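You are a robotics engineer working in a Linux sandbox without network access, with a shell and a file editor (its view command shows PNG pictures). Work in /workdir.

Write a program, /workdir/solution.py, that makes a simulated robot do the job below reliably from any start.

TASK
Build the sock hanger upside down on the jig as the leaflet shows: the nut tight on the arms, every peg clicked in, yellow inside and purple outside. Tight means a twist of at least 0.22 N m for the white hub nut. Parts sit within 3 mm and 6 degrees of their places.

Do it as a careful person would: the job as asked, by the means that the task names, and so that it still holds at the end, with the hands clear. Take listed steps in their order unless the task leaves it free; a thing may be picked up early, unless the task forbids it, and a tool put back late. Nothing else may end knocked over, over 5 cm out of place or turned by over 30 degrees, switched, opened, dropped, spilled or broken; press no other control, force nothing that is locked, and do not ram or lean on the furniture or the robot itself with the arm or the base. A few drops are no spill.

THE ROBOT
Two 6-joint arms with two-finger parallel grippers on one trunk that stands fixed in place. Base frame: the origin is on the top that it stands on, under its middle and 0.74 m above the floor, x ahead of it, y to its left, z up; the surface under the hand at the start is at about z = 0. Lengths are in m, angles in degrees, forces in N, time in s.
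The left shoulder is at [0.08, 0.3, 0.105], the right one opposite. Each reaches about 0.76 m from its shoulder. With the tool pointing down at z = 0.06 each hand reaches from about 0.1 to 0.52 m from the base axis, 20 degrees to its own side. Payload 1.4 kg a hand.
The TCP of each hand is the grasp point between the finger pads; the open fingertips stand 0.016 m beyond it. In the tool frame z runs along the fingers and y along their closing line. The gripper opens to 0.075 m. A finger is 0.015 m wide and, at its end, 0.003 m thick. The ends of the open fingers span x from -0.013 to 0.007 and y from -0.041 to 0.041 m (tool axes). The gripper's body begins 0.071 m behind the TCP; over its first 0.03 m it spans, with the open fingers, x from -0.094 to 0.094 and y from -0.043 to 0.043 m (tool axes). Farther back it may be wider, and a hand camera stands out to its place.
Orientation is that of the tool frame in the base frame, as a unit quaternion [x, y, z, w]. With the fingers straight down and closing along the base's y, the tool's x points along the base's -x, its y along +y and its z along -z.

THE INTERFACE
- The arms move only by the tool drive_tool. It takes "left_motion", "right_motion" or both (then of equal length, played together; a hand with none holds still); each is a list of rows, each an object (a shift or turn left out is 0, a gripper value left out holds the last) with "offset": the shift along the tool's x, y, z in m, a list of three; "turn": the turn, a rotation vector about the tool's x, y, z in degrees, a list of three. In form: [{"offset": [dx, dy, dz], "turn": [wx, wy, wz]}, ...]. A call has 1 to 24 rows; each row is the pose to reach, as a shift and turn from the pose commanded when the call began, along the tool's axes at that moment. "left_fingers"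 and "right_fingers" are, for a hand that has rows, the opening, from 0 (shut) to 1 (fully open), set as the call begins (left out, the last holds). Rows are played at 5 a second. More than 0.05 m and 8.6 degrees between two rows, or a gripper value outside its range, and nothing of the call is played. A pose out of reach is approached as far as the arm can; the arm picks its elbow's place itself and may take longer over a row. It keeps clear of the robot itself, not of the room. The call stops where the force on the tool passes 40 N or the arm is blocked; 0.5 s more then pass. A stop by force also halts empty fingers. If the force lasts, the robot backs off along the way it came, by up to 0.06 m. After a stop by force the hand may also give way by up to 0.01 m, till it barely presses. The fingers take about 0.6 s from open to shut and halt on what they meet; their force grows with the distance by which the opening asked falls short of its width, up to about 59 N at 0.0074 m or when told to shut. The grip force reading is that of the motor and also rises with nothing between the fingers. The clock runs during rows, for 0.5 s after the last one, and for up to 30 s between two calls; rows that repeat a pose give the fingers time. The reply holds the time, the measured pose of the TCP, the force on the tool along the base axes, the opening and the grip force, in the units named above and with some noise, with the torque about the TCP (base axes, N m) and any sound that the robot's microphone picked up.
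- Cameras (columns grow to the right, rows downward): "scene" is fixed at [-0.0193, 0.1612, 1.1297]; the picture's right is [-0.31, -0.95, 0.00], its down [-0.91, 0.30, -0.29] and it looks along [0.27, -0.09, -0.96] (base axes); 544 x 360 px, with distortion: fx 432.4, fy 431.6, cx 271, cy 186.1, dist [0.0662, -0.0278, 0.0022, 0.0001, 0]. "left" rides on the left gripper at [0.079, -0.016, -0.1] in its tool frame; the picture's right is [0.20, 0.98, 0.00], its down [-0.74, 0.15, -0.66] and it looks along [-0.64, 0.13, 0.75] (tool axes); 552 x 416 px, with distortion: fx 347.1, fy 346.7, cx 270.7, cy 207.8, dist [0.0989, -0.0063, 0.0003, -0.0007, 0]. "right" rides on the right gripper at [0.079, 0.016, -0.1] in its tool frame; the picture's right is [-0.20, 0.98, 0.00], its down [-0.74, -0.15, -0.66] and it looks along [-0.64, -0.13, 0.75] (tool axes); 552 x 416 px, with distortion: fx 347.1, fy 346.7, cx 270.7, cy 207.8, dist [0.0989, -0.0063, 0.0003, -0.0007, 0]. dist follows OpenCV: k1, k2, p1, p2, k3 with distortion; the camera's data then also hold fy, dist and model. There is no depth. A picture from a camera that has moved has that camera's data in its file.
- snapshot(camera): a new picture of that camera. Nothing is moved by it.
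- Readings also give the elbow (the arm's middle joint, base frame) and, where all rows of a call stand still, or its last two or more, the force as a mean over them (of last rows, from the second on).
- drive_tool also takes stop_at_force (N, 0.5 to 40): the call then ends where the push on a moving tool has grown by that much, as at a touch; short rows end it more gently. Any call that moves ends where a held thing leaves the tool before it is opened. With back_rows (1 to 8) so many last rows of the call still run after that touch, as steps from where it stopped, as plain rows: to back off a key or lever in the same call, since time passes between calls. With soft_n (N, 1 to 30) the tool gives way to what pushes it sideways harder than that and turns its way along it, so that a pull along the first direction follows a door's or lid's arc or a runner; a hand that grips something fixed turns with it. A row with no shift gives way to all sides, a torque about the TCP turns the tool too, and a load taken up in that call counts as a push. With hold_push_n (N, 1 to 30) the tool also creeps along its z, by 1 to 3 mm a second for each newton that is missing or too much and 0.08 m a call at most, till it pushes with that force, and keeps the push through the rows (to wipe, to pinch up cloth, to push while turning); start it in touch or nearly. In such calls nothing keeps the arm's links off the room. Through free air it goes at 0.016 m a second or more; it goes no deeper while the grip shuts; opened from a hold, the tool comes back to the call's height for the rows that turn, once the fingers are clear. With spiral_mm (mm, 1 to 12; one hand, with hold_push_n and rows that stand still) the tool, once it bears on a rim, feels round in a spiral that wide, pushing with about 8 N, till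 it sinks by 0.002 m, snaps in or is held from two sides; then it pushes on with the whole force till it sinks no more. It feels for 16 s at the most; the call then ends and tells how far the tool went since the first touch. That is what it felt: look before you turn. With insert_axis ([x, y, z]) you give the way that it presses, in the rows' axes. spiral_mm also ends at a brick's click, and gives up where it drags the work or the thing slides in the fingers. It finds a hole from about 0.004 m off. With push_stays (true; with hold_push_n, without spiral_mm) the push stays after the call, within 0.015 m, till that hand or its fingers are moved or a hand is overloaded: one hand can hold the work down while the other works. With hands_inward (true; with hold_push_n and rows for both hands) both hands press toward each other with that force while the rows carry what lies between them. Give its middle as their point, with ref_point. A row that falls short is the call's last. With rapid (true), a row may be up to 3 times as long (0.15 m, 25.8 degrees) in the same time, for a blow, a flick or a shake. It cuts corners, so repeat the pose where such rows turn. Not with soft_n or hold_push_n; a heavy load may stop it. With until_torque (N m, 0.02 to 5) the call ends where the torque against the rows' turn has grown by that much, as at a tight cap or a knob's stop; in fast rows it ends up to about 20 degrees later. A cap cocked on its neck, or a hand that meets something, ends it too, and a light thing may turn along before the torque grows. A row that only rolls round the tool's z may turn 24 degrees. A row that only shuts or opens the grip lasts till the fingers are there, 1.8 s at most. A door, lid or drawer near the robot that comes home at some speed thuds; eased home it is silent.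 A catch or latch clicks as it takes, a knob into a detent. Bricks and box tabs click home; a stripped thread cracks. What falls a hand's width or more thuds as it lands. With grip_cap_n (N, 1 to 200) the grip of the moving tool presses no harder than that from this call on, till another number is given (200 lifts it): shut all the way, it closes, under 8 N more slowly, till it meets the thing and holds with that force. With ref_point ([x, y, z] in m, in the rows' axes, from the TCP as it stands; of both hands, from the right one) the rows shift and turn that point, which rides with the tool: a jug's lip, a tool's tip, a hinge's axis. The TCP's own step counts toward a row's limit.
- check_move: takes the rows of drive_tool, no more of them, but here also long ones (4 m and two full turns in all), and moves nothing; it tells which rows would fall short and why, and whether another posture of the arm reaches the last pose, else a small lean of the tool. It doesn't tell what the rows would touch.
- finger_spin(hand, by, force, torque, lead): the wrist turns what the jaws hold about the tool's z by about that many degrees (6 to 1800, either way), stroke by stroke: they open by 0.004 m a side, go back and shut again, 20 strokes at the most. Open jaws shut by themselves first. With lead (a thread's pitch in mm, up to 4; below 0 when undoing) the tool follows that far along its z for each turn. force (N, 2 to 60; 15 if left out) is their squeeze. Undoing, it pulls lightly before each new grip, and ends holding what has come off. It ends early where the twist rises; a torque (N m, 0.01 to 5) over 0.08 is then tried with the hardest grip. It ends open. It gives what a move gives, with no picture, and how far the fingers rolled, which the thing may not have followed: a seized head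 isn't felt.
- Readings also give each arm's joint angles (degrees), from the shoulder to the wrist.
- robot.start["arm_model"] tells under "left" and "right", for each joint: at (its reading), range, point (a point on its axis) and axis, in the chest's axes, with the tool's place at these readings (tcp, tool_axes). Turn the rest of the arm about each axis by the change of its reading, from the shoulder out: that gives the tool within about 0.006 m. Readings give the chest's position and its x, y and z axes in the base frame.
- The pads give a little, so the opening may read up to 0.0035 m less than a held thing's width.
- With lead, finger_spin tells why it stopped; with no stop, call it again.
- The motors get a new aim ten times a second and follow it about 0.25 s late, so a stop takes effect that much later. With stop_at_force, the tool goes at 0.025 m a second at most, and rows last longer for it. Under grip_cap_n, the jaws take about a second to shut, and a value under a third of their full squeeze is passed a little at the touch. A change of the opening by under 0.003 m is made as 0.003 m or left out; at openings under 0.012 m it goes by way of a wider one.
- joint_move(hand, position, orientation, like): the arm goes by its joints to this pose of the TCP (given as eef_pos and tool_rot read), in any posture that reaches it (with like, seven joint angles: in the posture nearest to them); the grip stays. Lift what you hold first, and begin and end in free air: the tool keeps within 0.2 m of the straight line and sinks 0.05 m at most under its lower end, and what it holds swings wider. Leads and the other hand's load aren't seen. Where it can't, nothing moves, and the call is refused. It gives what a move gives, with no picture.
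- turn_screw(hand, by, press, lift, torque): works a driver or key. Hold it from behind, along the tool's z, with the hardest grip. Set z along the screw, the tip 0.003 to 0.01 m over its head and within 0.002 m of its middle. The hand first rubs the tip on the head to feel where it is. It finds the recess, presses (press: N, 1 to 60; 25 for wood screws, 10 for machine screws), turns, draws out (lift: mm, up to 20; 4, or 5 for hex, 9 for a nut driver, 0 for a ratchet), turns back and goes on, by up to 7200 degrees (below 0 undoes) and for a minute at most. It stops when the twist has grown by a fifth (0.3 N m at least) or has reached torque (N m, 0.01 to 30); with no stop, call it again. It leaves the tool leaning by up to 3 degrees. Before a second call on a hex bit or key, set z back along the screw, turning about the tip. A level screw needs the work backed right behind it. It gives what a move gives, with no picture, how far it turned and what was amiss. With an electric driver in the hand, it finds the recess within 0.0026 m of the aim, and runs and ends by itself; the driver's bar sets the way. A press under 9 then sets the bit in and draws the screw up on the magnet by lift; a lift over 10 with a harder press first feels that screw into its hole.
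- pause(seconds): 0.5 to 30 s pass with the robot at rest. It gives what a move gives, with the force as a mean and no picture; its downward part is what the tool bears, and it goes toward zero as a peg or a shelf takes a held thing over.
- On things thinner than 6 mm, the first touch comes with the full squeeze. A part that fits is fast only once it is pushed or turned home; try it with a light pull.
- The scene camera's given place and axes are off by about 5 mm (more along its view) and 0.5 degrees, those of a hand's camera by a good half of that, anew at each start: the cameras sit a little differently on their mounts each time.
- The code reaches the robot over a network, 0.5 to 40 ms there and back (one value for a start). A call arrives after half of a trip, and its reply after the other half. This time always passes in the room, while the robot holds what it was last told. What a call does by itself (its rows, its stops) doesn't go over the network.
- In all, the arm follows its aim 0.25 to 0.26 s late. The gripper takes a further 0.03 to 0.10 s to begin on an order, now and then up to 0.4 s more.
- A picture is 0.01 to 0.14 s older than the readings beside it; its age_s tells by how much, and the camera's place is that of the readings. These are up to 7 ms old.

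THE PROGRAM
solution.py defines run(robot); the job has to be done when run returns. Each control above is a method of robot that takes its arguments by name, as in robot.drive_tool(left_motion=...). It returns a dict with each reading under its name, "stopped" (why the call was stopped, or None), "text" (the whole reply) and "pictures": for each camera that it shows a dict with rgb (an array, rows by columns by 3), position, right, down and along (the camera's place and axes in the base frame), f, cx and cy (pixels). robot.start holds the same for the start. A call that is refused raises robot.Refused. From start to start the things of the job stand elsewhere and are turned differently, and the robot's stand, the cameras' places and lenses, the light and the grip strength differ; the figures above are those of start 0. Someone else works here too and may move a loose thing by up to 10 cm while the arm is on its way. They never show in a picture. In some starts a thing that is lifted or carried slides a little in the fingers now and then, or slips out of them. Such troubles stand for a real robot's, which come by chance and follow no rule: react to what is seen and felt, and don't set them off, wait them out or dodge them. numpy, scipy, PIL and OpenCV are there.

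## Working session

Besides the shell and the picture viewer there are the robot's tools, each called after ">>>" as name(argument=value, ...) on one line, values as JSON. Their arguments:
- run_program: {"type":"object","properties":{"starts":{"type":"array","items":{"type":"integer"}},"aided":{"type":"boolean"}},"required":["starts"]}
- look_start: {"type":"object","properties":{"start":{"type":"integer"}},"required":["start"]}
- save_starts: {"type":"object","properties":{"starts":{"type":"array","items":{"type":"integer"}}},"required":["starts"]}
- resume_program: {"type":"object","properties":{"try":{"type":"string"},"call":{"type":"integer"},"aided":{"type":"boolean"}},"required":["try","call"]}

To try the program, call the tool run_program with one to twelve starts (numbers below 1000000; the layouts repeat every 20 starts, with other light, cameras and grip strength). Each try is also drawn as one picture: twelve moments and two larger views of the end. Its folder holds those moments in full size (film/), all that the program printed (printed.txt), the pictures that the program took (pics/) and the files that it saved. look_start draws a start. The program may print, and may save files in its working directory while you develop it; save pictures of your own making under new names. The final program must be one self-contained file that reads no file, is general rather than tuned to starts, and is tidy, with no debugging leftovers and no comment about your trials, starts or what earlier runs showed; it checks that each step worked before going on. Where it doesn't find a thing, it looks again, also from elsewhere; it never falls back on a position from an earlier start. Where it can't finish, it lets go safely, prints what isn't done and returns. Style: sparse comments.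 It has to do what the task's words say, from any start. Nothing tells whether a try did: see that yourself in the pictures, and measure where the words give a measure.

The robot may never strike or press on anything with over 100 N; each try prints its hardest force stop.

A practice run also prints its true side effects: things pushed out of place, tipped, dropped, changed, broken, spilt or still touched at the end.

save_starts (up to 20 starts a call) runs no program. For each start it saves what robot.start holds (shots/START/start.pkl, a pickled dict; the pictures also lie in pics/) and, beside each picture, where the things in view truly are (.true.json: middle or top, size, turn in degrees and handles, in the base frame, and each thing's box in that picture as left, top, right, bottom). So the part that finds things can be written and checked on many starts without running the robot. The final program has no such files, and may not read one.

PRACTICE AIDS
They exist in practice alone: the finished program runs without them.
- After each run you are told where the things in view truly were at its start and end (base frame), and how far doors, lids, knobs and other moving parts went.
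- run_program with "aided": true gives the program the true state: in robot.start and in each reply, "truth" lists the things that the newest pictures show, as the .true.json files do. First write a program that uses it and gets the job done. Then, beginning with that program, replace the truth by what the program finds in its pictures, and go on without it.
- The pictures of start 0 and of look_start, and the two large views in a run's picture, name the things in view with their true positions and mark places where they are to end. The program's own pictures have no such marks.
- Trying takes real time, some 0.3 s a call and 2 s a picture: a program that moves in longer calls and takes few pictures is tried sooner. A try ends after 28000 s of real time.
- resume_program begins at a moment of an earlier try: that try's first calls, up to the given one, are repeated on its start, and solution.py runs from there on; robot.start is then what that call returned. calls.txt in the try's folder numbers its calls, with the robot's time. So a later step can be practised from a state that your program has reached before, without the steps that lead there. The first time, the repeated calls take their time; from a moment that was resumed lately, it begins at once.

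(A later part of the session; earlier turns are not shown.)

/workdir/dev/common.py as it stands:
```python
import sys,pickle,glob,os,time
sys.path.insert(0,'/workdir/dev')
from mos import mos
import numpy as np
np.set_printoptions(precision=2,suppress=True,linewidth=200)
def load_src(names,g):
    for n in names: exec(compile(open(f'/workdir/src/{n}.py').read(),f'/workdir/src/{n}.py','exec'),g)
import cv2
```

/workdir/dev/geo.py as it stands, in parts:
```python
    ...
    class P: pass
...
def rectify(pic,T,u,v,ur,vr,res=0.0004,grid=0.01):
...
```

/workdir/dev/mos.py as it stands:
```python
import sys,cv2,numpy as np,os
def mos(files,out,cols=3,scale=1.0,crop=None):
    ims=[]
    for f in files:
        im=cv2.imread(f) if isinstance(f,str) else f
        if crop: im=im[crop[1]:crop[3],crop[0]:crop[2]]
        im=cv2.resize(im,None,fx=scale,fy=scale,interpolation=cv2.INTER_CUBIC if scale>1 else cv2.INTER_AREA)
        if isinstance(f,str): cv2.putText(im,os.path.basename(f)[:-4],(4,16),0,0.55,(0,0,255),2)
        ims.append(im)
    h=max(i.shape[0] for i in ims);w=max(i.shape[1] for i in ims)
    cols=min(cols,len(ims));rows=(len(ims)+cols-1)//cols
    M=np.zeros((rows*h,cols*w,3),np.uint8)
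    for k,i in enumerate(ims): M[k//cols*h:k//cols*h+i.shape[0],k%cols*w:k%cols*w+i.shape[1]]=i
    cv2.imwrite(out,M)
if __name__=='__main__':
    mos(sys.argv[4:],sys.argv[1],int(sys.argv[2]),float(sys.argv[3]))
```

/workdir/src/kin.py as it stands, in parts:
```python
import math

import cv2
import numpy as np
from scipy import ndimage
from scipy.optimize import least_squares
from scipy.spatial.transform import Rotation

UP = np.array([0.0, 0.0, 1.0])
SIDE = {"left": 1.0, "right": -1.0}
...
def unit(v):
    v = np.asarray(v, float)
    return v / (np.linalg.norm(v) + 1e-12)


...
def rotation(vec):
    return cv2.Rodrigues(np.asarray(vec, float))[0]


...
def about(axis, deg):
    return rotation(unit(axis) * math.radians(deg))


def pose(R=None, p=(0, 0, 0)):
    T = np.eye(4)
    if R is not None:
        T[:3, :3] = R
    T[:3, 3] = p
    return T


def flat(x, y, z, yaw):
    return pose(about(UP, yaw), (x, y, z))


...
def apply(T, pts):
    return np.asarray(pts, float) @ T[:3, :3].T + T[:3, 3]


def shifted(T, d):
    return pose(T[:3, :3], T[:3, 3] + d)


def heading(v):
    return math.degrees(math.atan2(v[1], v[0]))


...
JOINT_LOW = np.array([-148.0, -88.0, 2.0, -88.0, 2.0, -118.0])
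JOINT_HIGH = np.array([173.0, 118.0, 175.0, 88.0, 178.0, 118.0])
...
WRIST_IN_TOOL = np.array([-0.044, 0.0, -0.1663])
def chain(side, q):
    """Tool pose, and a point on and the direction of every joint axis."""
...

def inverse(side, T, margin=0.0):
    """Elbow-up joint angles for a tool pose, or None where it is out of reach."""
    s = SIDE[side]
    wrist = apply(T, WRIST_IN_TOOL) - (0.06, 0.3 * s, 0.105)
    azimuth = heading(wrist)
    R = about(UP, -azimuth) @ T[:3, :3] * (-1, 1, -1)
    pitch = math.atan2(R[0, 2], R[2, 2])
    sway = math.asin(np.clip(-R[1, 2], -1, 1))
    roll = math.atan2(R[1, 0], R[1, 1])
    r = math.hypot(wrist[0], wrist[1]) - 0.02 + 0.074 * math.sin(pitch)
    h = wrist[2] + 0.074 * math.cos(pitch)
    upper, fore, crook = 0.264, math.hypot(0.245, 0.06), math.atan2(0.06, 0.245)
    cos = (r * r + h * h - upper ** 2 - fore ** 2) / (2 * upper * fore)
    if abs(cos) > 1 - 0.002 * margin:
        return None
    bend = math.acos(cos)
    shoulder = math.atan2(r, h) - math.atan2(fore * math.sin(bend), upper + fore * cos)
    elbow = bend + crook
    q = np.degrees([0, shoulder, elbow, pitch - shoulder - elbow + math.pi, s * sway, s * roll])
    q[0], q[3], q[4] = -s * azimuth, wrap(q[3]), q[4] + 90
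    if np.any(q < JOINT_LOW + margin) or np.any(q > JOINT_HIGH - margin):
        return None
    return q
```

>>> run_program(starts=[0,1,2,3,4,5,6,7,8,9], aided=true)

```text
start 0: the program ran to its end; ended at 52 s after 46 calls; force stops 0; side effects: none; picture: runs/007_start0/film.png
truly, at the start (base frame, m): hanger hub middle [0.376, -0.387, 0.029], turned 163.0 degrees; hanger arm middle [0.1, 0.109, 0.008], turned 26.0 degrees; hanger arm middle [0.329, 0.235, 0.008], turned 178.0 degrees; hanger arm middle [0.3, 0.304, 0.008], turned -22.0 degrees; hanger arm middle [0.316, 0.483, 0.008], turned 88.0 degrees; hanger arm middle [0.494, 0.342, 0.008], turned -86.0 degrees; hanger arm middle [0.172, 0.302, 0.008], turned 54.0 degrees; white hub nut middle [0.504, 0.048, 0.011], turned 153.0 degrees; yellow hanger peg middle [0.227, -0.19, 0.037], turned -90.0 degrees; yellow hanger peg middle [0.275, -0.24, 0.037], turned -90.0 degrees; yellow hanger peg middle [0.227, -0.29, 0.037], turned -90.0 degrees; yellow hanger peg middle [0.275, -0.34, 0.037], turned -90.0 degrees; yellow hanger peg middle [0.323, -0.24, 0.037], turned -90.0 degrees; yellow hanger peg middle [0.323, -0.29, 0.037], turned -90.0 degrees; purple hanger peg middle [0.227, -0.24, 0.037], turned -90.0 degrees; purple hanger peg middle [0.227, -0.34, 0.037], turned -90.0 degrees
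truly, at the end (base frame, m): hanger hub middle [0.376, -0.387, 0.029], turned 163.0 degrees; hanger arm middle [0.1, 0.109, 0.008], turned 26.0 degrees; hanger arm middle [0.329, 0.235, 0.008], turned 178.0 degrees; hanger arm middle [0.3, 0.304, 0.008], turned -22.0 degrees; hanger arm middle [0.316, 0.483, 0.008], turned 88.0 degrees; hanger arm middle [0.494, 0.342, 0.008], turned -86.0 degrees; hanger arm middle [0.172, 0.302, 0.008], turned 54.0 degrees; white hub nut middle [0.504, 0.048, 0.011], turned 153.0 degrees; yellow hanger peg middle [0.227, -0.19, 0.037], turned -90.0 degrees; yellow hanger peg middle [0.275, -0.24, 0.037], turned -90.0 degrees; yellow hanger peg middle [0.227, -0.29, 0.037], turned -90.0 degrees; yellow hanger peg middle [0.275, -0.34, 0.037], turned -90.0 degrees; yellow hanger peg middle [0.323, -0.24, 0.037], turned -90.0 degrees; yellow hanger peg middle [0.323, -0.29, 0.037], turned -90.0 degrees; purple hanger peg middle [0.227, -0.24, 0.037], turned -90.0 degrees; purple hanger peg middle [0.227, -0.34, 0.037], turned -90.0 degrees

start 1: the program ran to its end; ended at 53 s after 46 calls; force stops 0; side effects: none; picture: runs/007_start1/film.png
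truly, at the start (base frame, m): hanger hub middle [0.573, 0.049, 0.03], turned -85.0 degrees; hanger arm middle [0.173, 0.436, 0.008], turned 9.0 degrees; hanger arm middle [0.568, 0.54, 0.008], turned -101.0 degrees; hanger arm middle [0.151, 0.611, 0.008], turned -166.0 degrees; hanger arm middle [0.44, 0.564, 0.008], turned 97.0 degrees; hanger arm middle [0.244, 0.705, 0.008], turned -20.0 degrees; hanger arm middle [0.363, 0.608, 0.008], turned -89.0 degrees; white hub nut middle [0.237, -0.116, 0.011], turned 29.0 degrees; yellow hanger peg middle [0.277, 0.11, 0.037], turned -90.0 degrees; yellow hanger peg middle [0.325, 0.06, 0.037], turned -90.0 degrees; yellow hanger peg middle [0.277, 0.01, 0.037], turned -90.0 degrees; yellow hanger peg middle [0.325, -0.04, 0.037], turned -90.0 degrees; yellow hanger peg middle [0.373, 0.06, 0.037], turned -90.0 degrees; yellow hanger peg middle [0.373, 0.01, 0.037], turned -90.0 degrees; purple hanger peg middle [0.277, 0.06, 0.037], turned -90.0 degrees; purple hanger peg middle [0.277, -0.04, 0.037], turned -90.0 degrees
truly, at the end (base frame, m): hanger hub middle [0.573, 0.049, 0.03], turned -85.0 degrees; hanger arm middle [0.173, 0.436, 0.008], turned 9.0 degrees; hanger arm middle [0.568, 0.54, 0.008], turned -101.0 degrees; hanger arm middle [0.151, 0.611, 0.008], turned -166.0 degrees; hanger arm middle [0.44, 0.564, 0.008], turned 97.0 degrees; hanger arm middle [0.244, 0.705, 0.008], turned -20.0 degrees; hanger arm middle [0.363, 0.608, 0.008], turned -89.0 degrees; white hub nut middle [0.237, -0.116, 0.011], turned 29.0 degrees; yellow hanger peg middle [0.277, 0.11, 0.037], turned -90.0 degrees; yellow hanger peg middle [0.325, 0.06, 0.037], turned -90.0 degrees; yellow hanger peg middle [0.277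, 0.01, 0.037], turned -90.0 degrees; yellow hanger peg middle [0.325, -0.04, 0.037], turned -90.0 degrees; yellow hanger peg middle [0.373, 0.06, 0.037], turned -90.0 degrees; yellow hanger peg middle [0.373, 0.01, 0.037], turned -90.0 degrees; purple hanger peg middle [0.277, 0.06, 0.037], turned -90.0 degrees; purple hanger peg middle [0.277, -0.04, 0.037], turned -90.0 degrees

start 2: the program ran to its end; ended at 53 s after 46 calls; force stops 0; side effects: none; picture: runs/007_start2/film.png
truly, at the start (base frame, m): hanger hub middle [0.495, -0.245, 0.056], turned -90.0 degrees; hanger arm middle [0.245, 0.248, 0.008], turned 80.0 degrees; hanger arm middle [0.215, 0.014, 0.008], turned -140.0 degrees; hanger arm middle [0.438, 0.224, 0.008], turned 135.0 degrees; hanger arm middle [0.353, 0.213, 0.008], turned 80.0 degrees; hanger arm middle [0.443, 0.415, 0.008], turned 16.0 degrees; hanger arm middle [0.573, 0.316, 0.008], turned -111.0 degrees; white hub nut middle [0.459, -0.44, 0.011], turned 70.0 degrees; yellow hanger peg middle [0.277, -0.24, 0.037], turned -90.0 degrees; yellow hanger peg middle [0.325, -0.29, 0.037], turned -90.0 degrees; yellow hanger peg middle [0.277, -0.34, 0.037], turned -90.0 degrees; yellow hanger peg middle [0.325, -0.39, 0.037], turned -90.0 degrees; yellow hanger peg middle [0.373, -0.29, 0.037], turned -90.0 degrees; yellow hanger peg middle [0.373, -0.34, 0.037], turned -90.0 degrees; purple hanger peg middle [0.277, -0.29, 0.037], turned -90.0 degrees; purple hanger peg middle [0.277, -0.39, 0.037], turned -90.0 degrees
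truly, at the end (base frame, m): hanger hub middle [0.495, -0.245, 0.056], turned -90.0 degrees; hanger arm middle [0.245, 0.248, 0.008], turned 80.0 degrees; hanger arm middle [0.438, 0.224, 0.008], turned 135.0 degrees; hanger arm middle [0.353, 0.213, 0.008], turned 80.0 degrees; hanger arm middle [0.443, 0.415, 0.008], turned 16.0 degrees; hanger arm middle [0.573, 0.316, 0.008], turned -111.0 degrees; white hub nut middle [0.459, -0.44, 0.011], turned 70.0 degrees; yellow hanger peg middle [0.277, -0.24, 0.037], turned -90.0 degrees; yellow hanger peg middle [0.325, -0.29, 0.037], turned -90.0 degrees; yellow hanger peg middle [0.277, -0.34, 0.037], turned -90.0 degrees; yellow hanger peg middle [0.373, -0.29, 0.037], turned -90.0 degrees; yellow hanger peg middle [0.373, -0.34, 0.037], turned -90.0 degrees; purple hanger peg middle [0.277, -0.29, 0.037], turned -90.0 degrees; purple hanger peg middle [0.277, -0.39, 0.037], turned -90.0 degrees; purple hanger peg middle [0.325, -0.24, 0.037], turned -90.0 degrees; purple hanger peg middle [0.325, -0.34, 0.037], turned -90.0 degrees

start 3: the program ran to its end; ended at 54 s after 46 calls; force stops 0; side effects: none; picture: runs/007_start3/film.png
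truly, at the start (base frame, m): hanger hub middle [0.495, -0.095, 0.056], turned -90.0 degrees; hanger arm middle [0.602, 0.422, 0.008], turned 100.0 degrees; hanger arm middle [0.372, 0.479, 0.008], turned 73.0 degrees; hanger arm middle [0.28, 0.554, 0.008], turned -77.0 degrees; hanger arm middle [0.516, 0.435, 0.008], turned -131.0 degrees; hanger arm middle [0.211, 0.313, 0.008], turned 118.0 degrees; hanger arm middle [0.47, 0.337, 0.008], turned -163.0 degrees; white hub nut middle [0.142, -0.176, 0.011], turned -77.0 degrees; yellow hanger peg middle [0.277, -0.09, 0.037], turned -90.0 degrees; yellow hanger peg middle [0.325, -0.14, 0.037], turned -90.0 degrees; yellow hanger peg middle [0.277, -0.19, 0.037], turned -90.0 degrees; yellow hanger peg middle [0.325, -0.24, 0.037], turned -90.0 degrees; yellow hanger peg middle [0.373, -0.19, 0.037], turned -90.0 degrees; purple hanger peg middle [0.277, -0.14, 0.037], turned -90.0 degrees; purple hanger peg middle [0.277, -0.24, 0.037], turned -90.0 degrees; purple hanger peg middle [0.325, -0.19, 0.037], turned -90.0 degrees
truly, at the end (base frame, m): hanger hub middle [0.495, -0.095, 0.056], turned -90.0 degrees; hanger arm middle [0.602, 0.422, 0.008], turned 100.0 degrees; hanger arm middle [0.372, 0.479, 0.008], turned 73.0 degrees; hanger arm middle [0.28, 0.554, 0.008], turned -77.0 degrees; hanger arm middle [0.516, 0.435, 0.008], turned -131.0 degrees; hanger arm middle [0.211, 0.313, 0.008], turned 118.0 degrees; hanger arm middle [0.47, 0.337, 0.008], turned -163.0 degrees; white hub nut middle [0.142, -0.176, 0.011], turned -77.0 degrees; yellow hanger peg middle [0.277, -0.09, 0.037], turned -90.0 degrees; yellow hanger peg middle [0.325, -0.14, 0.037], turned -90.0 degrees; yellow hanger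 peg middle [0.277, -0.19, 0.037], turned -90.0 degrees; yellow hanger peg middle [0.325, -0.24, 0.037], turned -90.0 degrees; yellow hanger peg middle [0.373, -0.14, 0.037], turned -90.0 degrees; yellow hanger peg middle [0.373, -0.19, 0.037], turned -90.0 degrees; purple hanger peg middle [0.277, -0.24, 0.037], turned -90.0 degrees; purple hanger peg middle [0.325, -0.09, 0.037], turned -90.0 degrees

start 4: the program ran to its end; ended at 54 s after 46 calls; force stops 0; side effects: none; picture: runs/007_start4/film.png
truly, at the start (base frame, m): hanger hub middle [0.434, -0.271, 0.041], turned -78.0 degrees; hanger arm middle [0.282, 0.274, 0.008], turned 119.0 degrees; hanger arm middle [0.124, 0.215, 0.008], turned 90.0 degrees; hanger arm middle [0.506, 0.335, 0.008], turned -169.0 degrees; hanger arm middle [0.44, 0.242, 0.008], turned 1.0 degrees; hanger arm middle [0.381, 0.455, 0.008], turned 10.0 degrees; white hub nut middle [0.65, -0.242, 0.011], turned -3.0 degrees; yellow hanger peg middle [0.277, -0.19, 0.037], turned -90.0 degrees; yellow hanger peg middle [0.325, -0.24, 0.037], turned -90.0 degrees; yellow hanger peg middle [0.277, -0.29, 0.037], turned -90.0 degrees; yellow hanger peg middle [0.325, -0.34, 0.037], turned -90.0 degrees; yellow hanger peg middle [0.373, -0.24, 0.037], turned -90.0 degrees; yellow hanger peg middle [0.373, -0.29, 0.037], turned -90.0 degrees; purple hanger peg middle [0.277, -0.24, 0.037], turned -90.0 degrees; purple hanger peg middle [0.277, -0.34, 0.037], turned -90.0 degrees; purple hanger peg middle [0.325, -0.19, 0.037], turned -90.0 degrees
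truly, at the end (base frame, m): hanger hub middle [0.434, -0.271, 0.041], turned -78.0 degrees; hanger arm middle [0.282, 0.274, 0.008], turned 119.0 degrees; hanger arm middle [0.25, 0.372, 0.008], turned -9.0 degrees; hanger arm middle [0.124, 0.215, 0.008], turned 90.0 degrees; hanger arm middle [0.506, 0.335, 0.008], turned -169.0 degrees; hanger arm middle [0.44, 0.242, 0.008], turned 1.0 degrees; hanger arm middle [0.381, 0.455, 0.008], turned 10.0 degrees; white hub nut middle [0.65, -0.242, 0.011], turned -3.0 degrees; yellow hanger peg middle [0.277, -0.19, 0.037], turned -90.0 degrees; yellow hanger peg middle [0.325, -0.24, 0.037], turned -90.0 degrees; yellow hanger peg middle [0.277, -0.29, 0.037], turned -90.0 degrees; yellow hanger peg middle [0.325, -0.34, 0.037], turned -90.0 degrees; yellow hanger peg middle [0.373, -0.24, 0.037], turned -90.0 degrees; yellow hanger peg middle [0.373, -0.29, 0.037], turned -90.0 degrees; purple hanger peg middle [0.277, -0.24, 0.037], turned -90.0 degrees; purple hanger peg middle [0.277, -0.34, 0.037], turned -90.0 degrees

start 5: the program ran to its end; ended at 54 s after 46 calls; force stops 0; side effects: none; picture: runs/007_start5/film.png
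truly, at the start (base frame, m): hanger hub middle [0.395, -0.145, 0.056], turned -90.0 degrees; hanger arm middle [0.134, 0.287, 0.008], turned -96.0 degrees; hanger arm middle [0.105, 0.43, 0.008], turned 164.0 degrees; hanger arm middle [0.456, 0.228, 0.008], turned 80.0 degrees; hanger arm middle [0.492, 0.422, 0.008], turned -166.0 degrees; hanger arm middle [0.39, 0.458, 0.008], turned -94.0 degrees; white hub nut middle [0.439, -0.283, 0.011], turned 136.0 degrees; yellow hanger peg middle [0.225, -0.19, 0.037], turned -90.0 degrees; yellow hanger peg middle [0.177, -0.24, 0.037], turned -90.0 degrees; yellow hanger peg middle [0.225, -0.29, 0.037], turned -90.0 degrees; yellow hanger peg middle [0.273, -0.19, 0.037], turned -90.0 degrees; yellow hanger peg middle [0.273, -0.24, 0.037], turned -90.0 degrees; purple hanger peg middle [0.177, -0.19, 0.037], turned -90.0 degrees; purple hanger peg middle [0.177, -0.29, 0.037], turned -90.0 degrees; purple hanger peg middle [0.225, -0.14, 0.037], turned -90.0 degrees; purple hanger peg middle [0.225, -0.24, 0.037], turned -90.0 degrees
truly, at the end (base frame, m): hanger hub middle [0.395, -0.145, 0.056], turned -90.0 degrees; hanger arm middle [0.134, 0.287, 0.008], turned -96.0 degrees; hanger arm middle [0.105, 0.43, 0.008], turned 164.0 degrees; hanger arm middle [0.456, 0.228, 0.008], turned 80.0 degrees; hanger arm middle [0.262, 0.397, 0.008], turned -163.0 degrees; hanger arm middle [0.492, 0.422, 0.008], turned -166.0 degrees; hanger arm middle [0.39, 0.458, 0.008], turned -94.0 degrees; white hub nut middle [0.439, -0.283, 0.011], turned 136.0 degrees; yellow hanger peg middle [0.177, -0.14, 0.037], turned -90.0 degrees; yellow hanger peg middle [0.225, -0.19, 0.037], turned -90.0 degrees; yellow hanger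 peg middle [0.177, -0.24, 0.037], turned -90.0 degrees; yellow hanger peg middle [0.225, -0.29, 0.037], turned -90.0 degrees; yellow hanger peg middle [0.273, -0.19, 0.037], turned -90.0 degrees; yellow hanger peg middle [0.273, -0.24, 0.037], turned -90.0 degrees; purple hanger peg middle [0.177, -0.19, 0.037], turned -90.0 degrees; purple hanger peg middle [0.177, -0.29, 0.037], turned -90.0 degrees

start 6: the program ran to its end; ended at 54 s after 46 calls; force stops 0; side effects: none; picture: runs/007_start6/film.png
truly, at the start (base frame, m): hanger hub middle [0.184, -0.183, 0.041], turned 32.0 degrees; hanger arm middle [0.276, 0.284, 0.008], turned 27.0 degrees; hanger arm middle [0.624, 0.404, 0.008], turned -35.0 degrees; hanger arm middle [0.328, 0.415, 0.008], turned 124.0 degrees; hanger arm middle [0.534, 0.553, 0.008], turned 26.0 degrees; hanger arm middle [0.678, 0.3, 0.008], turned -154.0 degrees; hanger arm middle [0.773, 0.269, 0.008], turned -128.0 degrees; white hub nut middle [0.213, -0.233, 0.011], turned -131.0 degrees; yellow hanger peg middle [0.203, 0.094, 0.037], turned -135.0 degrees; yellow hanger peg middle [0.202, 0.025, 0.037], turned -135.0 degrees; yellow hanger peg middle [0.132, 0.023, 0.037], turned -135.0 degrees; yellow hanger peg middle [0.131, -0.046, 0.037], turned -135.0 degrees; yellow hanger peg middle [0.235, -0.009, 0.037], turned -135.0 degrees; yellow hanger peg middle [0.2, -0.045, 0.037], turned -135.0 degrees; purple hanger peg middle [0.168, 0.059, 0.037], turned -135.0 degrees; purple hanger peg middle [0.097, -0.012, 0.037], turned -135.0 degrees
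truly, at the end (base frame, m): hanger hub middle [0.184, -0.183, 0.041], turned 32.0 degrees; hanger arm middle [0.276, 0.284, 0.008], turned 27.0 degrees; hanger arm middle [0.624, 0.404, 0.008], turned -35.0 degrees; hanger arm middle [0.328, 0.415, 0.008], turned 124.0 degrees; hanger arm middle [0.534, 0.553, 0.008], turned 26.0 degrees; hanger arm middle [0.678, 0.3, 0.008], turned -154.0 degrees; hanger arm middle [0.773, 0.269, 0.008], turned -128.0 degrees; white hub nut middle [0.213, -0.233, 0.011], turned -131.0 degrees; yellow hanger peg middle [0.203, 0.094, 0.037], turned -135.0 degrees; yellow hanger peg middle [0.202, 0.025, 0.037], turned -135.0 degrees; yellow hanger peg middle [0.132, 0.023, 0.037], turned -135.0 degrees; yellow hanger peg middle [0.131, -0.046, 0.037], turned -135.0 degrees; yellow hanger peg middle [0.235, -0.009, 0.037], turned -135.0 degrees; yellow hanger peg middle [0.2, -0.045, 0.037], turned -135.0 degrees; purple hanger peg middle [0.168, 0.059, 0.037], turned -135.0 degrees; purple hanger peg middle [0.097, -0.012, 0.037], turned -135.0 degrees

start 7: the program ran to its end; ended at 53 s after 46 calls; force stops 0; side effects: none; picture: runs/007_start7/film.png
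truly, at the start (base frame, m): hanger hub middle [0.524, -0.078, 0.041], turned -130.0 degrees; hanger arm middle [0.191, 0.523, 0.008], turned 95.0 degrees; hanger arm middle [0.319, 0.293, 0.008], turned 23.0 degrees; hanger arm middle [0.156, 0.066, 0.008], turned 64.0 degrees; hanger arm middle [0.242, 0.44, 0.008], turned -75.0 degrees; hanger arm middle [0.389, 0.437, 0.008], turned -82.0 degrees; hanger arm middle [0.482, 0.346, 0.008], turned 0.0 degrees; white hub nut middle [0.528, -0.29, 0.011], turned -3.0 degrees; yellow hanger peg middle [0.227, -0.14, 0.037], turned -90.0 degrees; yellow hanger peg middle [0.275, -0.19, 0.037], turned -90.0 degrees; yellow hanger peg middle [0.227, -0.24, 0.037], turned -90.0 degrees; yellow hanger peg middle [0.275, -0.29, 0.037], turned -90.0 degrees; yellow hanger peg middle [0.323, -0.19, 0.037], turned -90.0 degrees; yellow hanger peg middle [0.323, -0.24, 0.037], turned -90.0 degrees; purple hanger peg middle [0.227, -0.19, 0.037], turned -90.0 degrees; purple hanger peg middle [0.227, -0.29, 0.037], turned -90.0 degrees
truly, at the end (base frame, m): hanger hub middle [0.524, -0.078, 0.041], turned -130.0 degrees; hanger arm middle [0.191, 0.523, 0.008], turned 95.0 degrees; hanger arm middle [0.319, 0.293, 0.008], turned 23.0 degrees; hanger arm middle [0.156, 0.066, 0.008], turned 64.0 degrees; hanger arm middle [0.242, 0.44, 0.008], turned -75.0 degrees; hanger arm middle [0.389, 0.437, 0.008], turned -82.0 degrees; hanger arm middle [0.482, 0.346, 0.008], turned 0.0 degrees; white hub nut middle [0.528, -0.29, 0.011], turned -3.0 degrees; yellow hanger peg middle [0.227, -0.14, 0.037], turned -90.0 degrees; yellow hanger peg middle [0.275, -0.19, 0.037], turned -90.0 degrees; yellow hanger peg middle [0.227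, -0.24, 0.037], turned -90.0 degrees; yellow hanger peg middle [0.275, -0.29, 0.037], turned -90.0 degrees; yellow hanger peg middle [0.323, -0.19, 0.037], turned -90.0 degrees; yellow hanger peg middle [0.323, -0.24, 0.037], turned -90.0 degrees; purple hanger peg middle [0.227, -0.19, 0.037], turned -90.0 degrees; purple hanger peg middle [0.227, -0.29, 0.037], turned -90.0 degrees

start 8: the program ran to its end; ended at 54 s after 46 calls; force stops 0; side effects: none; picture: runs/007_start8/film.png
truly, at the start (base frame, m): hanger hub middle [0.26, -0.342, 0.041], turned -5.0 degrees; hanger arm middle [0.484, 0.574, 0.008], turned -49.0 degrees; hanger arm middle [0.437, 0.328, 0.008], turned -26.0 degrees; hanger arm middle [0.406, 0.432, 0.008], turned -48.0 degrees; hanger arm middle [0.178, 0.455, 0.008], turned -125.0 degrees; hanger arm middle [0.292, 0.435, 0.008], turned 79.0 degrees; hanger arm middle [0.219, 0.314, 0.008], turned -7.0 degrees; white hub nut middle [0.169, -0.121, 0.011], turned 28.0 degrees; yellow hanger peg middle [0.277, -0.09, 0.037], turned -90.0 degrees; yellow hanger peg middle [0.325, -0.14, 0.037], turned -90.0 degrees; yellow hanger peg middle [0.277, -0.19, 0.037], turned -90.0 degrees; yellow hanger peg middle [0.325, -0.24, 0.037], turned -90.0 degrees; yellow hanger peg middle [0.373, -0.14, 0.037], turned -90.0 degrees; yellow hanger peg middle [0.373, -0.19, 0.037], turned -90.0 degrees; purple hanger peg middle [0.277, -0.14, 0.037], turned -90.0 degrees; purple hanger peg middle [0.277, -0.24, 0.037], turned -90.0 degrees
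truly, at the end (base frame, m): hanger hub middle [0.26, -0.342, 0.041], turned -5.0 degrees; hanger arm middle [0.484, 0.574, 0.008], turned -49.0 degrees; hanger arm middle [0.437, 0.328, 0.008], turned -26.0 degrees; hanger arm middle [0.406, 0.432, 0.008], turned -48.0 degrees; hanger arm middle [0.178, 0.455, 0.008], turned -125.0 degrees; hanger arm middle [0.292, 0.435, 0.008], turned 79.0 degrees; hanger arm middle [0.219, 0.314, 0.008], turned -7.0 degrees; white hub nut middle [0.169, -0.121, 0.011], turned 28.0 degrees; yellow hanger peg middle [0.277, -0.09, 0.037], turned -90.0 degrees; yellow hanger peg middle [0.325, -0.14, 0.037], turned -90.0 degrees; yellow hanger peg middle [0.325, -0.24, 0.037], turned -90.0 degrees; yellow hanger peg middle [0.373, -0.14, 0.037], turned -90.0 degrees; yellow hanger peg middle [0.373, -0.19, 0.037], turned -90.0 degrees; purple hanger peg middle [0.277, -0.24, 0.037], turned -90.0 degrees; purple hanger peg middle [0.325, -0.09, 0.037], turned -90.0 degrees; purple hanger peg middle [0.325, -0.19, 0.037], turned -90.0 degrees

start 9: the program ran to its end; ended at 53 s after 46 calls; force stops 0; side effects: none; picture: runs/007_start9/film.png
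truly, at the start (base frame, m): hanger hub middle [0.183, -0.238, 0.041], turned 47.0 degrees; hanger arm middle [0.533, 0.587, 0.008], turned 167.0 degrees; hanger arm middle [0.643, 0.494, 0.008], turned -110.0 degrees; hanger arm middle [0.622, 0.308, 0.008], turned 139.0 degrees; hanger arm middle [0.335, 0.501, 0.008], turned 108.0 degrees; hanger arm middle [0.725, 0.23, 0.008], turned -141.0 degrees; hanger arm middle [0.782, 0.352, 0.008], turned 55.0 degrees; white hub nut middle [0.086, -0.146, 0.011], turned -43.0 degrees; yellow hanger peg middle [0.203, 0.094, 0.037], turned -135.0 degrees; yellow hanger peg middle [0.202, 0.025, 0.037], turned -135.0 degrees; yellow hanger peg middle [0.132, 0.023, 0.037], turned -135.0 degrees; yellow hanger peg middle [0.131, -0.046, 0.037], turned -135.0 degrees; yellow hanger peg middle [0.235, -0.009, 0.037], turned -135.0 degrees; purple hanger peg middle [0.168, 0.059, 0.037], turned -135.0 degrees; purple hanger peg middle [0.237, 0.06, 0.037], turned -135.0 degrees; purple hanger peg middle [0.166, -0.011, 0.037], turned -135.0 degrees
truly, at the end (base frame, m): hanger hub middle [0.183, -0.238, 0.041], turned 47.0 degrees; hanger arm middle [0.533, 0.587, 0.008], turned 167.0 degrees; hanger arm middle [0.643, 0.494, 0.008], turned -110.0 degrees; hanger arm middle [0.335, 0.501, 0.008], turned 108.0 degrees; hanger arm middle [0.782, 0.352, 0.008], turned 55.0 degrees; white hub nut middle [0.086, -0.146, 0.011], turned -43.0 degrees; yellow hanger peg middle [0.203, 0.094, 0.037], turned -135.0 degrees; yellow hanger peg middle [0.202, 0.025, 0.037], turned -135.0 degrees; yellow hanger peg middle [0.132, 0.023, 0.037], turned -135.0 degrees; yellow hanger peg middle [0.131, -0.046, 0.037], turned -135.0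 degrees; yellow hanger peg middle [0.235, -0.009, 0.037], turned -135.0 degrees; purple hanger peg middle [0.168, 0.059, 0.037], turned -135.0 degrees; purple hanger peg middle [0.237, 0.06, 0.037], turned -135.0 degrees; purple hanger peg middle [0.166, -0.011, 0.037], turned -135.0 degrees; purple hanger peg middle [0.271, 0.026, 0.037], turned -135.0 degrees; purple hanger peg middle [0.165, -0.08, 0.037], turned -135.0 degrees
```

```bash
ls /workdir/runs; ls /workdir/runs/*_start9
```

```text
002_start0
003_start3
004_start3
005_start10
005_start15
005_start7
006_start7
007_start0
007_start1
007_start2
007_start3
007_start4
007_start5
007_start6
007_start7
007_start8
007_start9
calls.txt
film
film.png
log.pkl
pics
printed.txt
solution.py
```

```bash
cd /workdir && cat > dev/c12.py <<'E'
from common import *
ims=[]
for st in range(10):
    L=pickle.load(open(f'runs/007_start{st}/log.pkl','rb')); S=[e for e in L if e['kind']=='snap']
    for k in ((1,) if st%2 else (12,)):
        rgb=cv2.GaussianBlur(S[k]['pic']['rgb'].astype(np.float32),(0,0),.8); g=rgb[250:340,235:315].reshape(-1,3).mean(0); 
        print(st,g,end=';')
        w=rgb*g.mean()/g; h,s,v=cv2.split(cv2.cvtColor(w/255,cv2.COLOR_RGB2HSV)); v=v*255/g.mean()
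        c=np.zeros_like(rgb,np.uint8)
        c[(h>145)&(h<200)&(s>.25)&(v>.9)]=(200,200,0); c[(h>250)&(h<310)&(s>.28)]=(200,0,150); c[(h>36)&(h<62)&(s>.72)]=(0,220,255); c[(s<.17)&(v>1.8)]=255
        close=cv2.morphologyEx(v,cv2.MORPH_CLOSE,np.ones((41,41))); c[(v<.62*close)&(h<50)&(s>.25)&(c.max(2)==0)]=(0,0,255)
        ims+=[np.clip(w,0,255).astype(np.uint8)[...,::-1],c]
mos(ims,'v/a.png',4,.72)
E
python3 dev/c12.py
```

```text
0 [57.79 52.94 45.44];1 [48.39 43.27 38.45];2 [41.54 38.91 35.38];3 [51.7  45.58 38.75];4 [58.59 52.07 47.83];5 [49.21 45.56 40.35];6 [48.69 46.52 43.13];7 [60.6  57.31 54.03];8 [60.31 55.7  49.46];9 [48.54 48.54 46.58];
```

View /workdir/v/a.png

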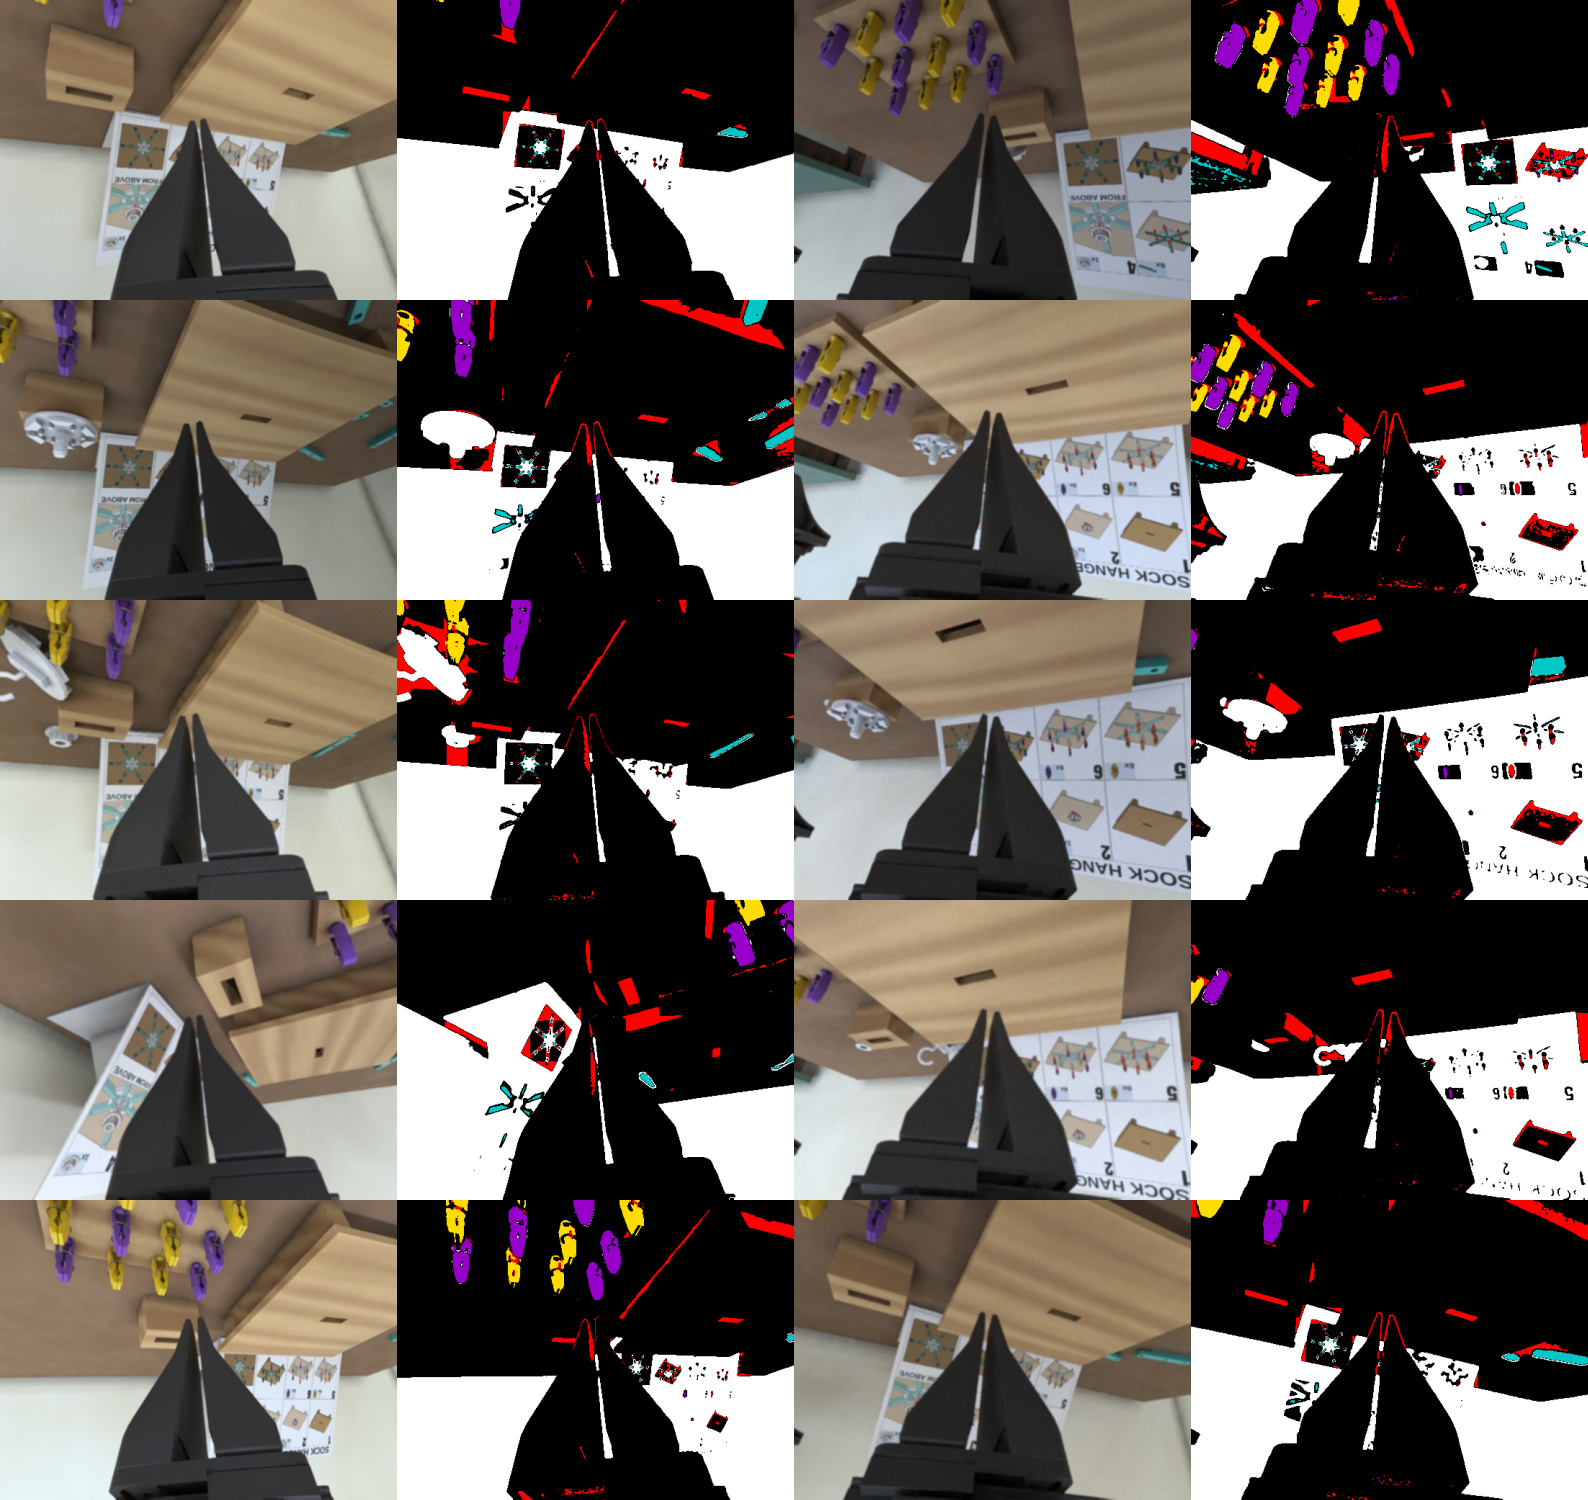

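```bash
cd /workdir && python3 - <<'E'
s=open('src/kin.py').read()
i=s.index('def inverse(')
s=s[:i]+'''def inverse(side, T):
    """Elbow-up joint angles for tool poses, and the degrees left to the nearest limit."""
    s = SIDE[side]
    wrist = T[..., :3, :3] @ WRIST_IN_TOOL + T[..., :3, 3] - (0.06, 0.3 * s, 0.105)
    azimuth = np.arctan2(wrist[..., 1], wrist[..., 0])
    cos, sin = np.cos(azimuth)[..., None], np.sin(azimuth)[..., None]
    R = T[..., :3, :3] * (-1, 1, -1)
    ahead, aside = cos * R[..., 0, :] + sin * R[..., 1, :], cos * R[..., 1, :] - sin * R[..., 0, :]
    pitch = np.arctan2(ahead[..., 2], R[..., 2, 2])
    sway = np.arcsin(np.clip(-aside[..., 2], -1, 1))
    roll = np.arctan2(aside[..., 0], aside[..., 1])
    r = np.hypot(wrist[..., 0], wrist[..., 1]) - 0.02 + 0.074 * np.sin(pitch)
    h = wrist[..., 2] + 0.074 * np.cos(pitch)
    upper, fore, crook = 0.264, math.hypot(0.245, 0.06), math.atan2(0.06, 0.245)
    stretch = (r * r + h * h - upper ** 2 - fore ** 2) / (2 * upper * fore)
    bend = np.arccos(np.clip(stretch, -1, 1))
    shoulder = np.arctan2(r, h) - np.arctan2(fore * np.sin(bend), upper + fore * np.cos(bend))
    elbow = bend + crook
    nod = (pitch - shoulder - elbow) % (2 * math.pi) - math.pi
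    q = np.degrees(np.stack([-s * azimuth, shoulder, elbow, nod, s * sway, s * roll], -1))
    q[..., 4] += 90
    room = np.minimum(q - JOINT_LOW, JOINT_HIGH - q).min(-1)
    return q, np.minimum(room, 500 * (1 - stretch))


def twists(points, axes):
    """Base-frame twists, as columns, of turns by one degree about the given axes."""
    return np.vstack([np.cross(points, axes).T, np.transpose(axes)]) * math.radians(1)


def gravity_torques(side, q):
    tool, points, axes = chain(side, q)
    centres = np.array([(points[1] + points[2]) / 2, (points[2] + points[3]) / 2, points[4],
                        apply(tool, (-0.035, 0, -0.1))])
    borne = (np.arange(6)[:, None] <= (1, 2, 3, 5)) * np.array([1.3, 1.0, 0.6, 0.8]) * 9.8
    levers = borne @ centres - borne.sum(1, keepdims=True) * points
    return (np.cross(levers, -UP) * axes).sum(1)
'''
s=s.replace('''def heading(v):''','''def nudged(T, twist):
    return T @ pose(rotation(twist[3:]), twist[:3])


def spun(T, axis, deg, centre):
    return pose(about(axis, deg), centre) @ shifted(T, -np.asarray(centre))


def adjoint(T):
    A = np.zeros((6, 6))
    A[:3, :3] = A[3:, 3:] = T[:3, :3]
    A[:3, 3:] = np.cross(T[:3, 3], T[:3, :3].T).T
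    return A


def heading(v):''')
s=s.replace('''import math

import cv2
import numpy as np
from scipy import ndimage
from scipy.optimize import least_squares
''','''import functools
import itertools
import math
from collections import namedtuple

import cv2
import numpy as np
''')
open('src/kin.py','w').write(s)
E
cat > dev/c13.py <<'E'
from geo import *
exec(open('dev/c10.py').read().split('ims=[]')[0])
ims=[]
for i,s in enumerate(C):
    if s in (1,16,19,10):
        T=flat(r.x[4+3*i],r.x[5+3*i],0,r.x[6+3*i]); ims.append(rectify(P[s],T,np.array([0,-1,0]),-unit((.158,0,.262)),(-.23,.23),(-.32,.02),0.0007,0.02))
mos(ims,'v/a.png',2)
E
python3 dev/c13.py
```

```text
[422.95 157.69 262.31  -0.8 ] 0.647507465841187
```

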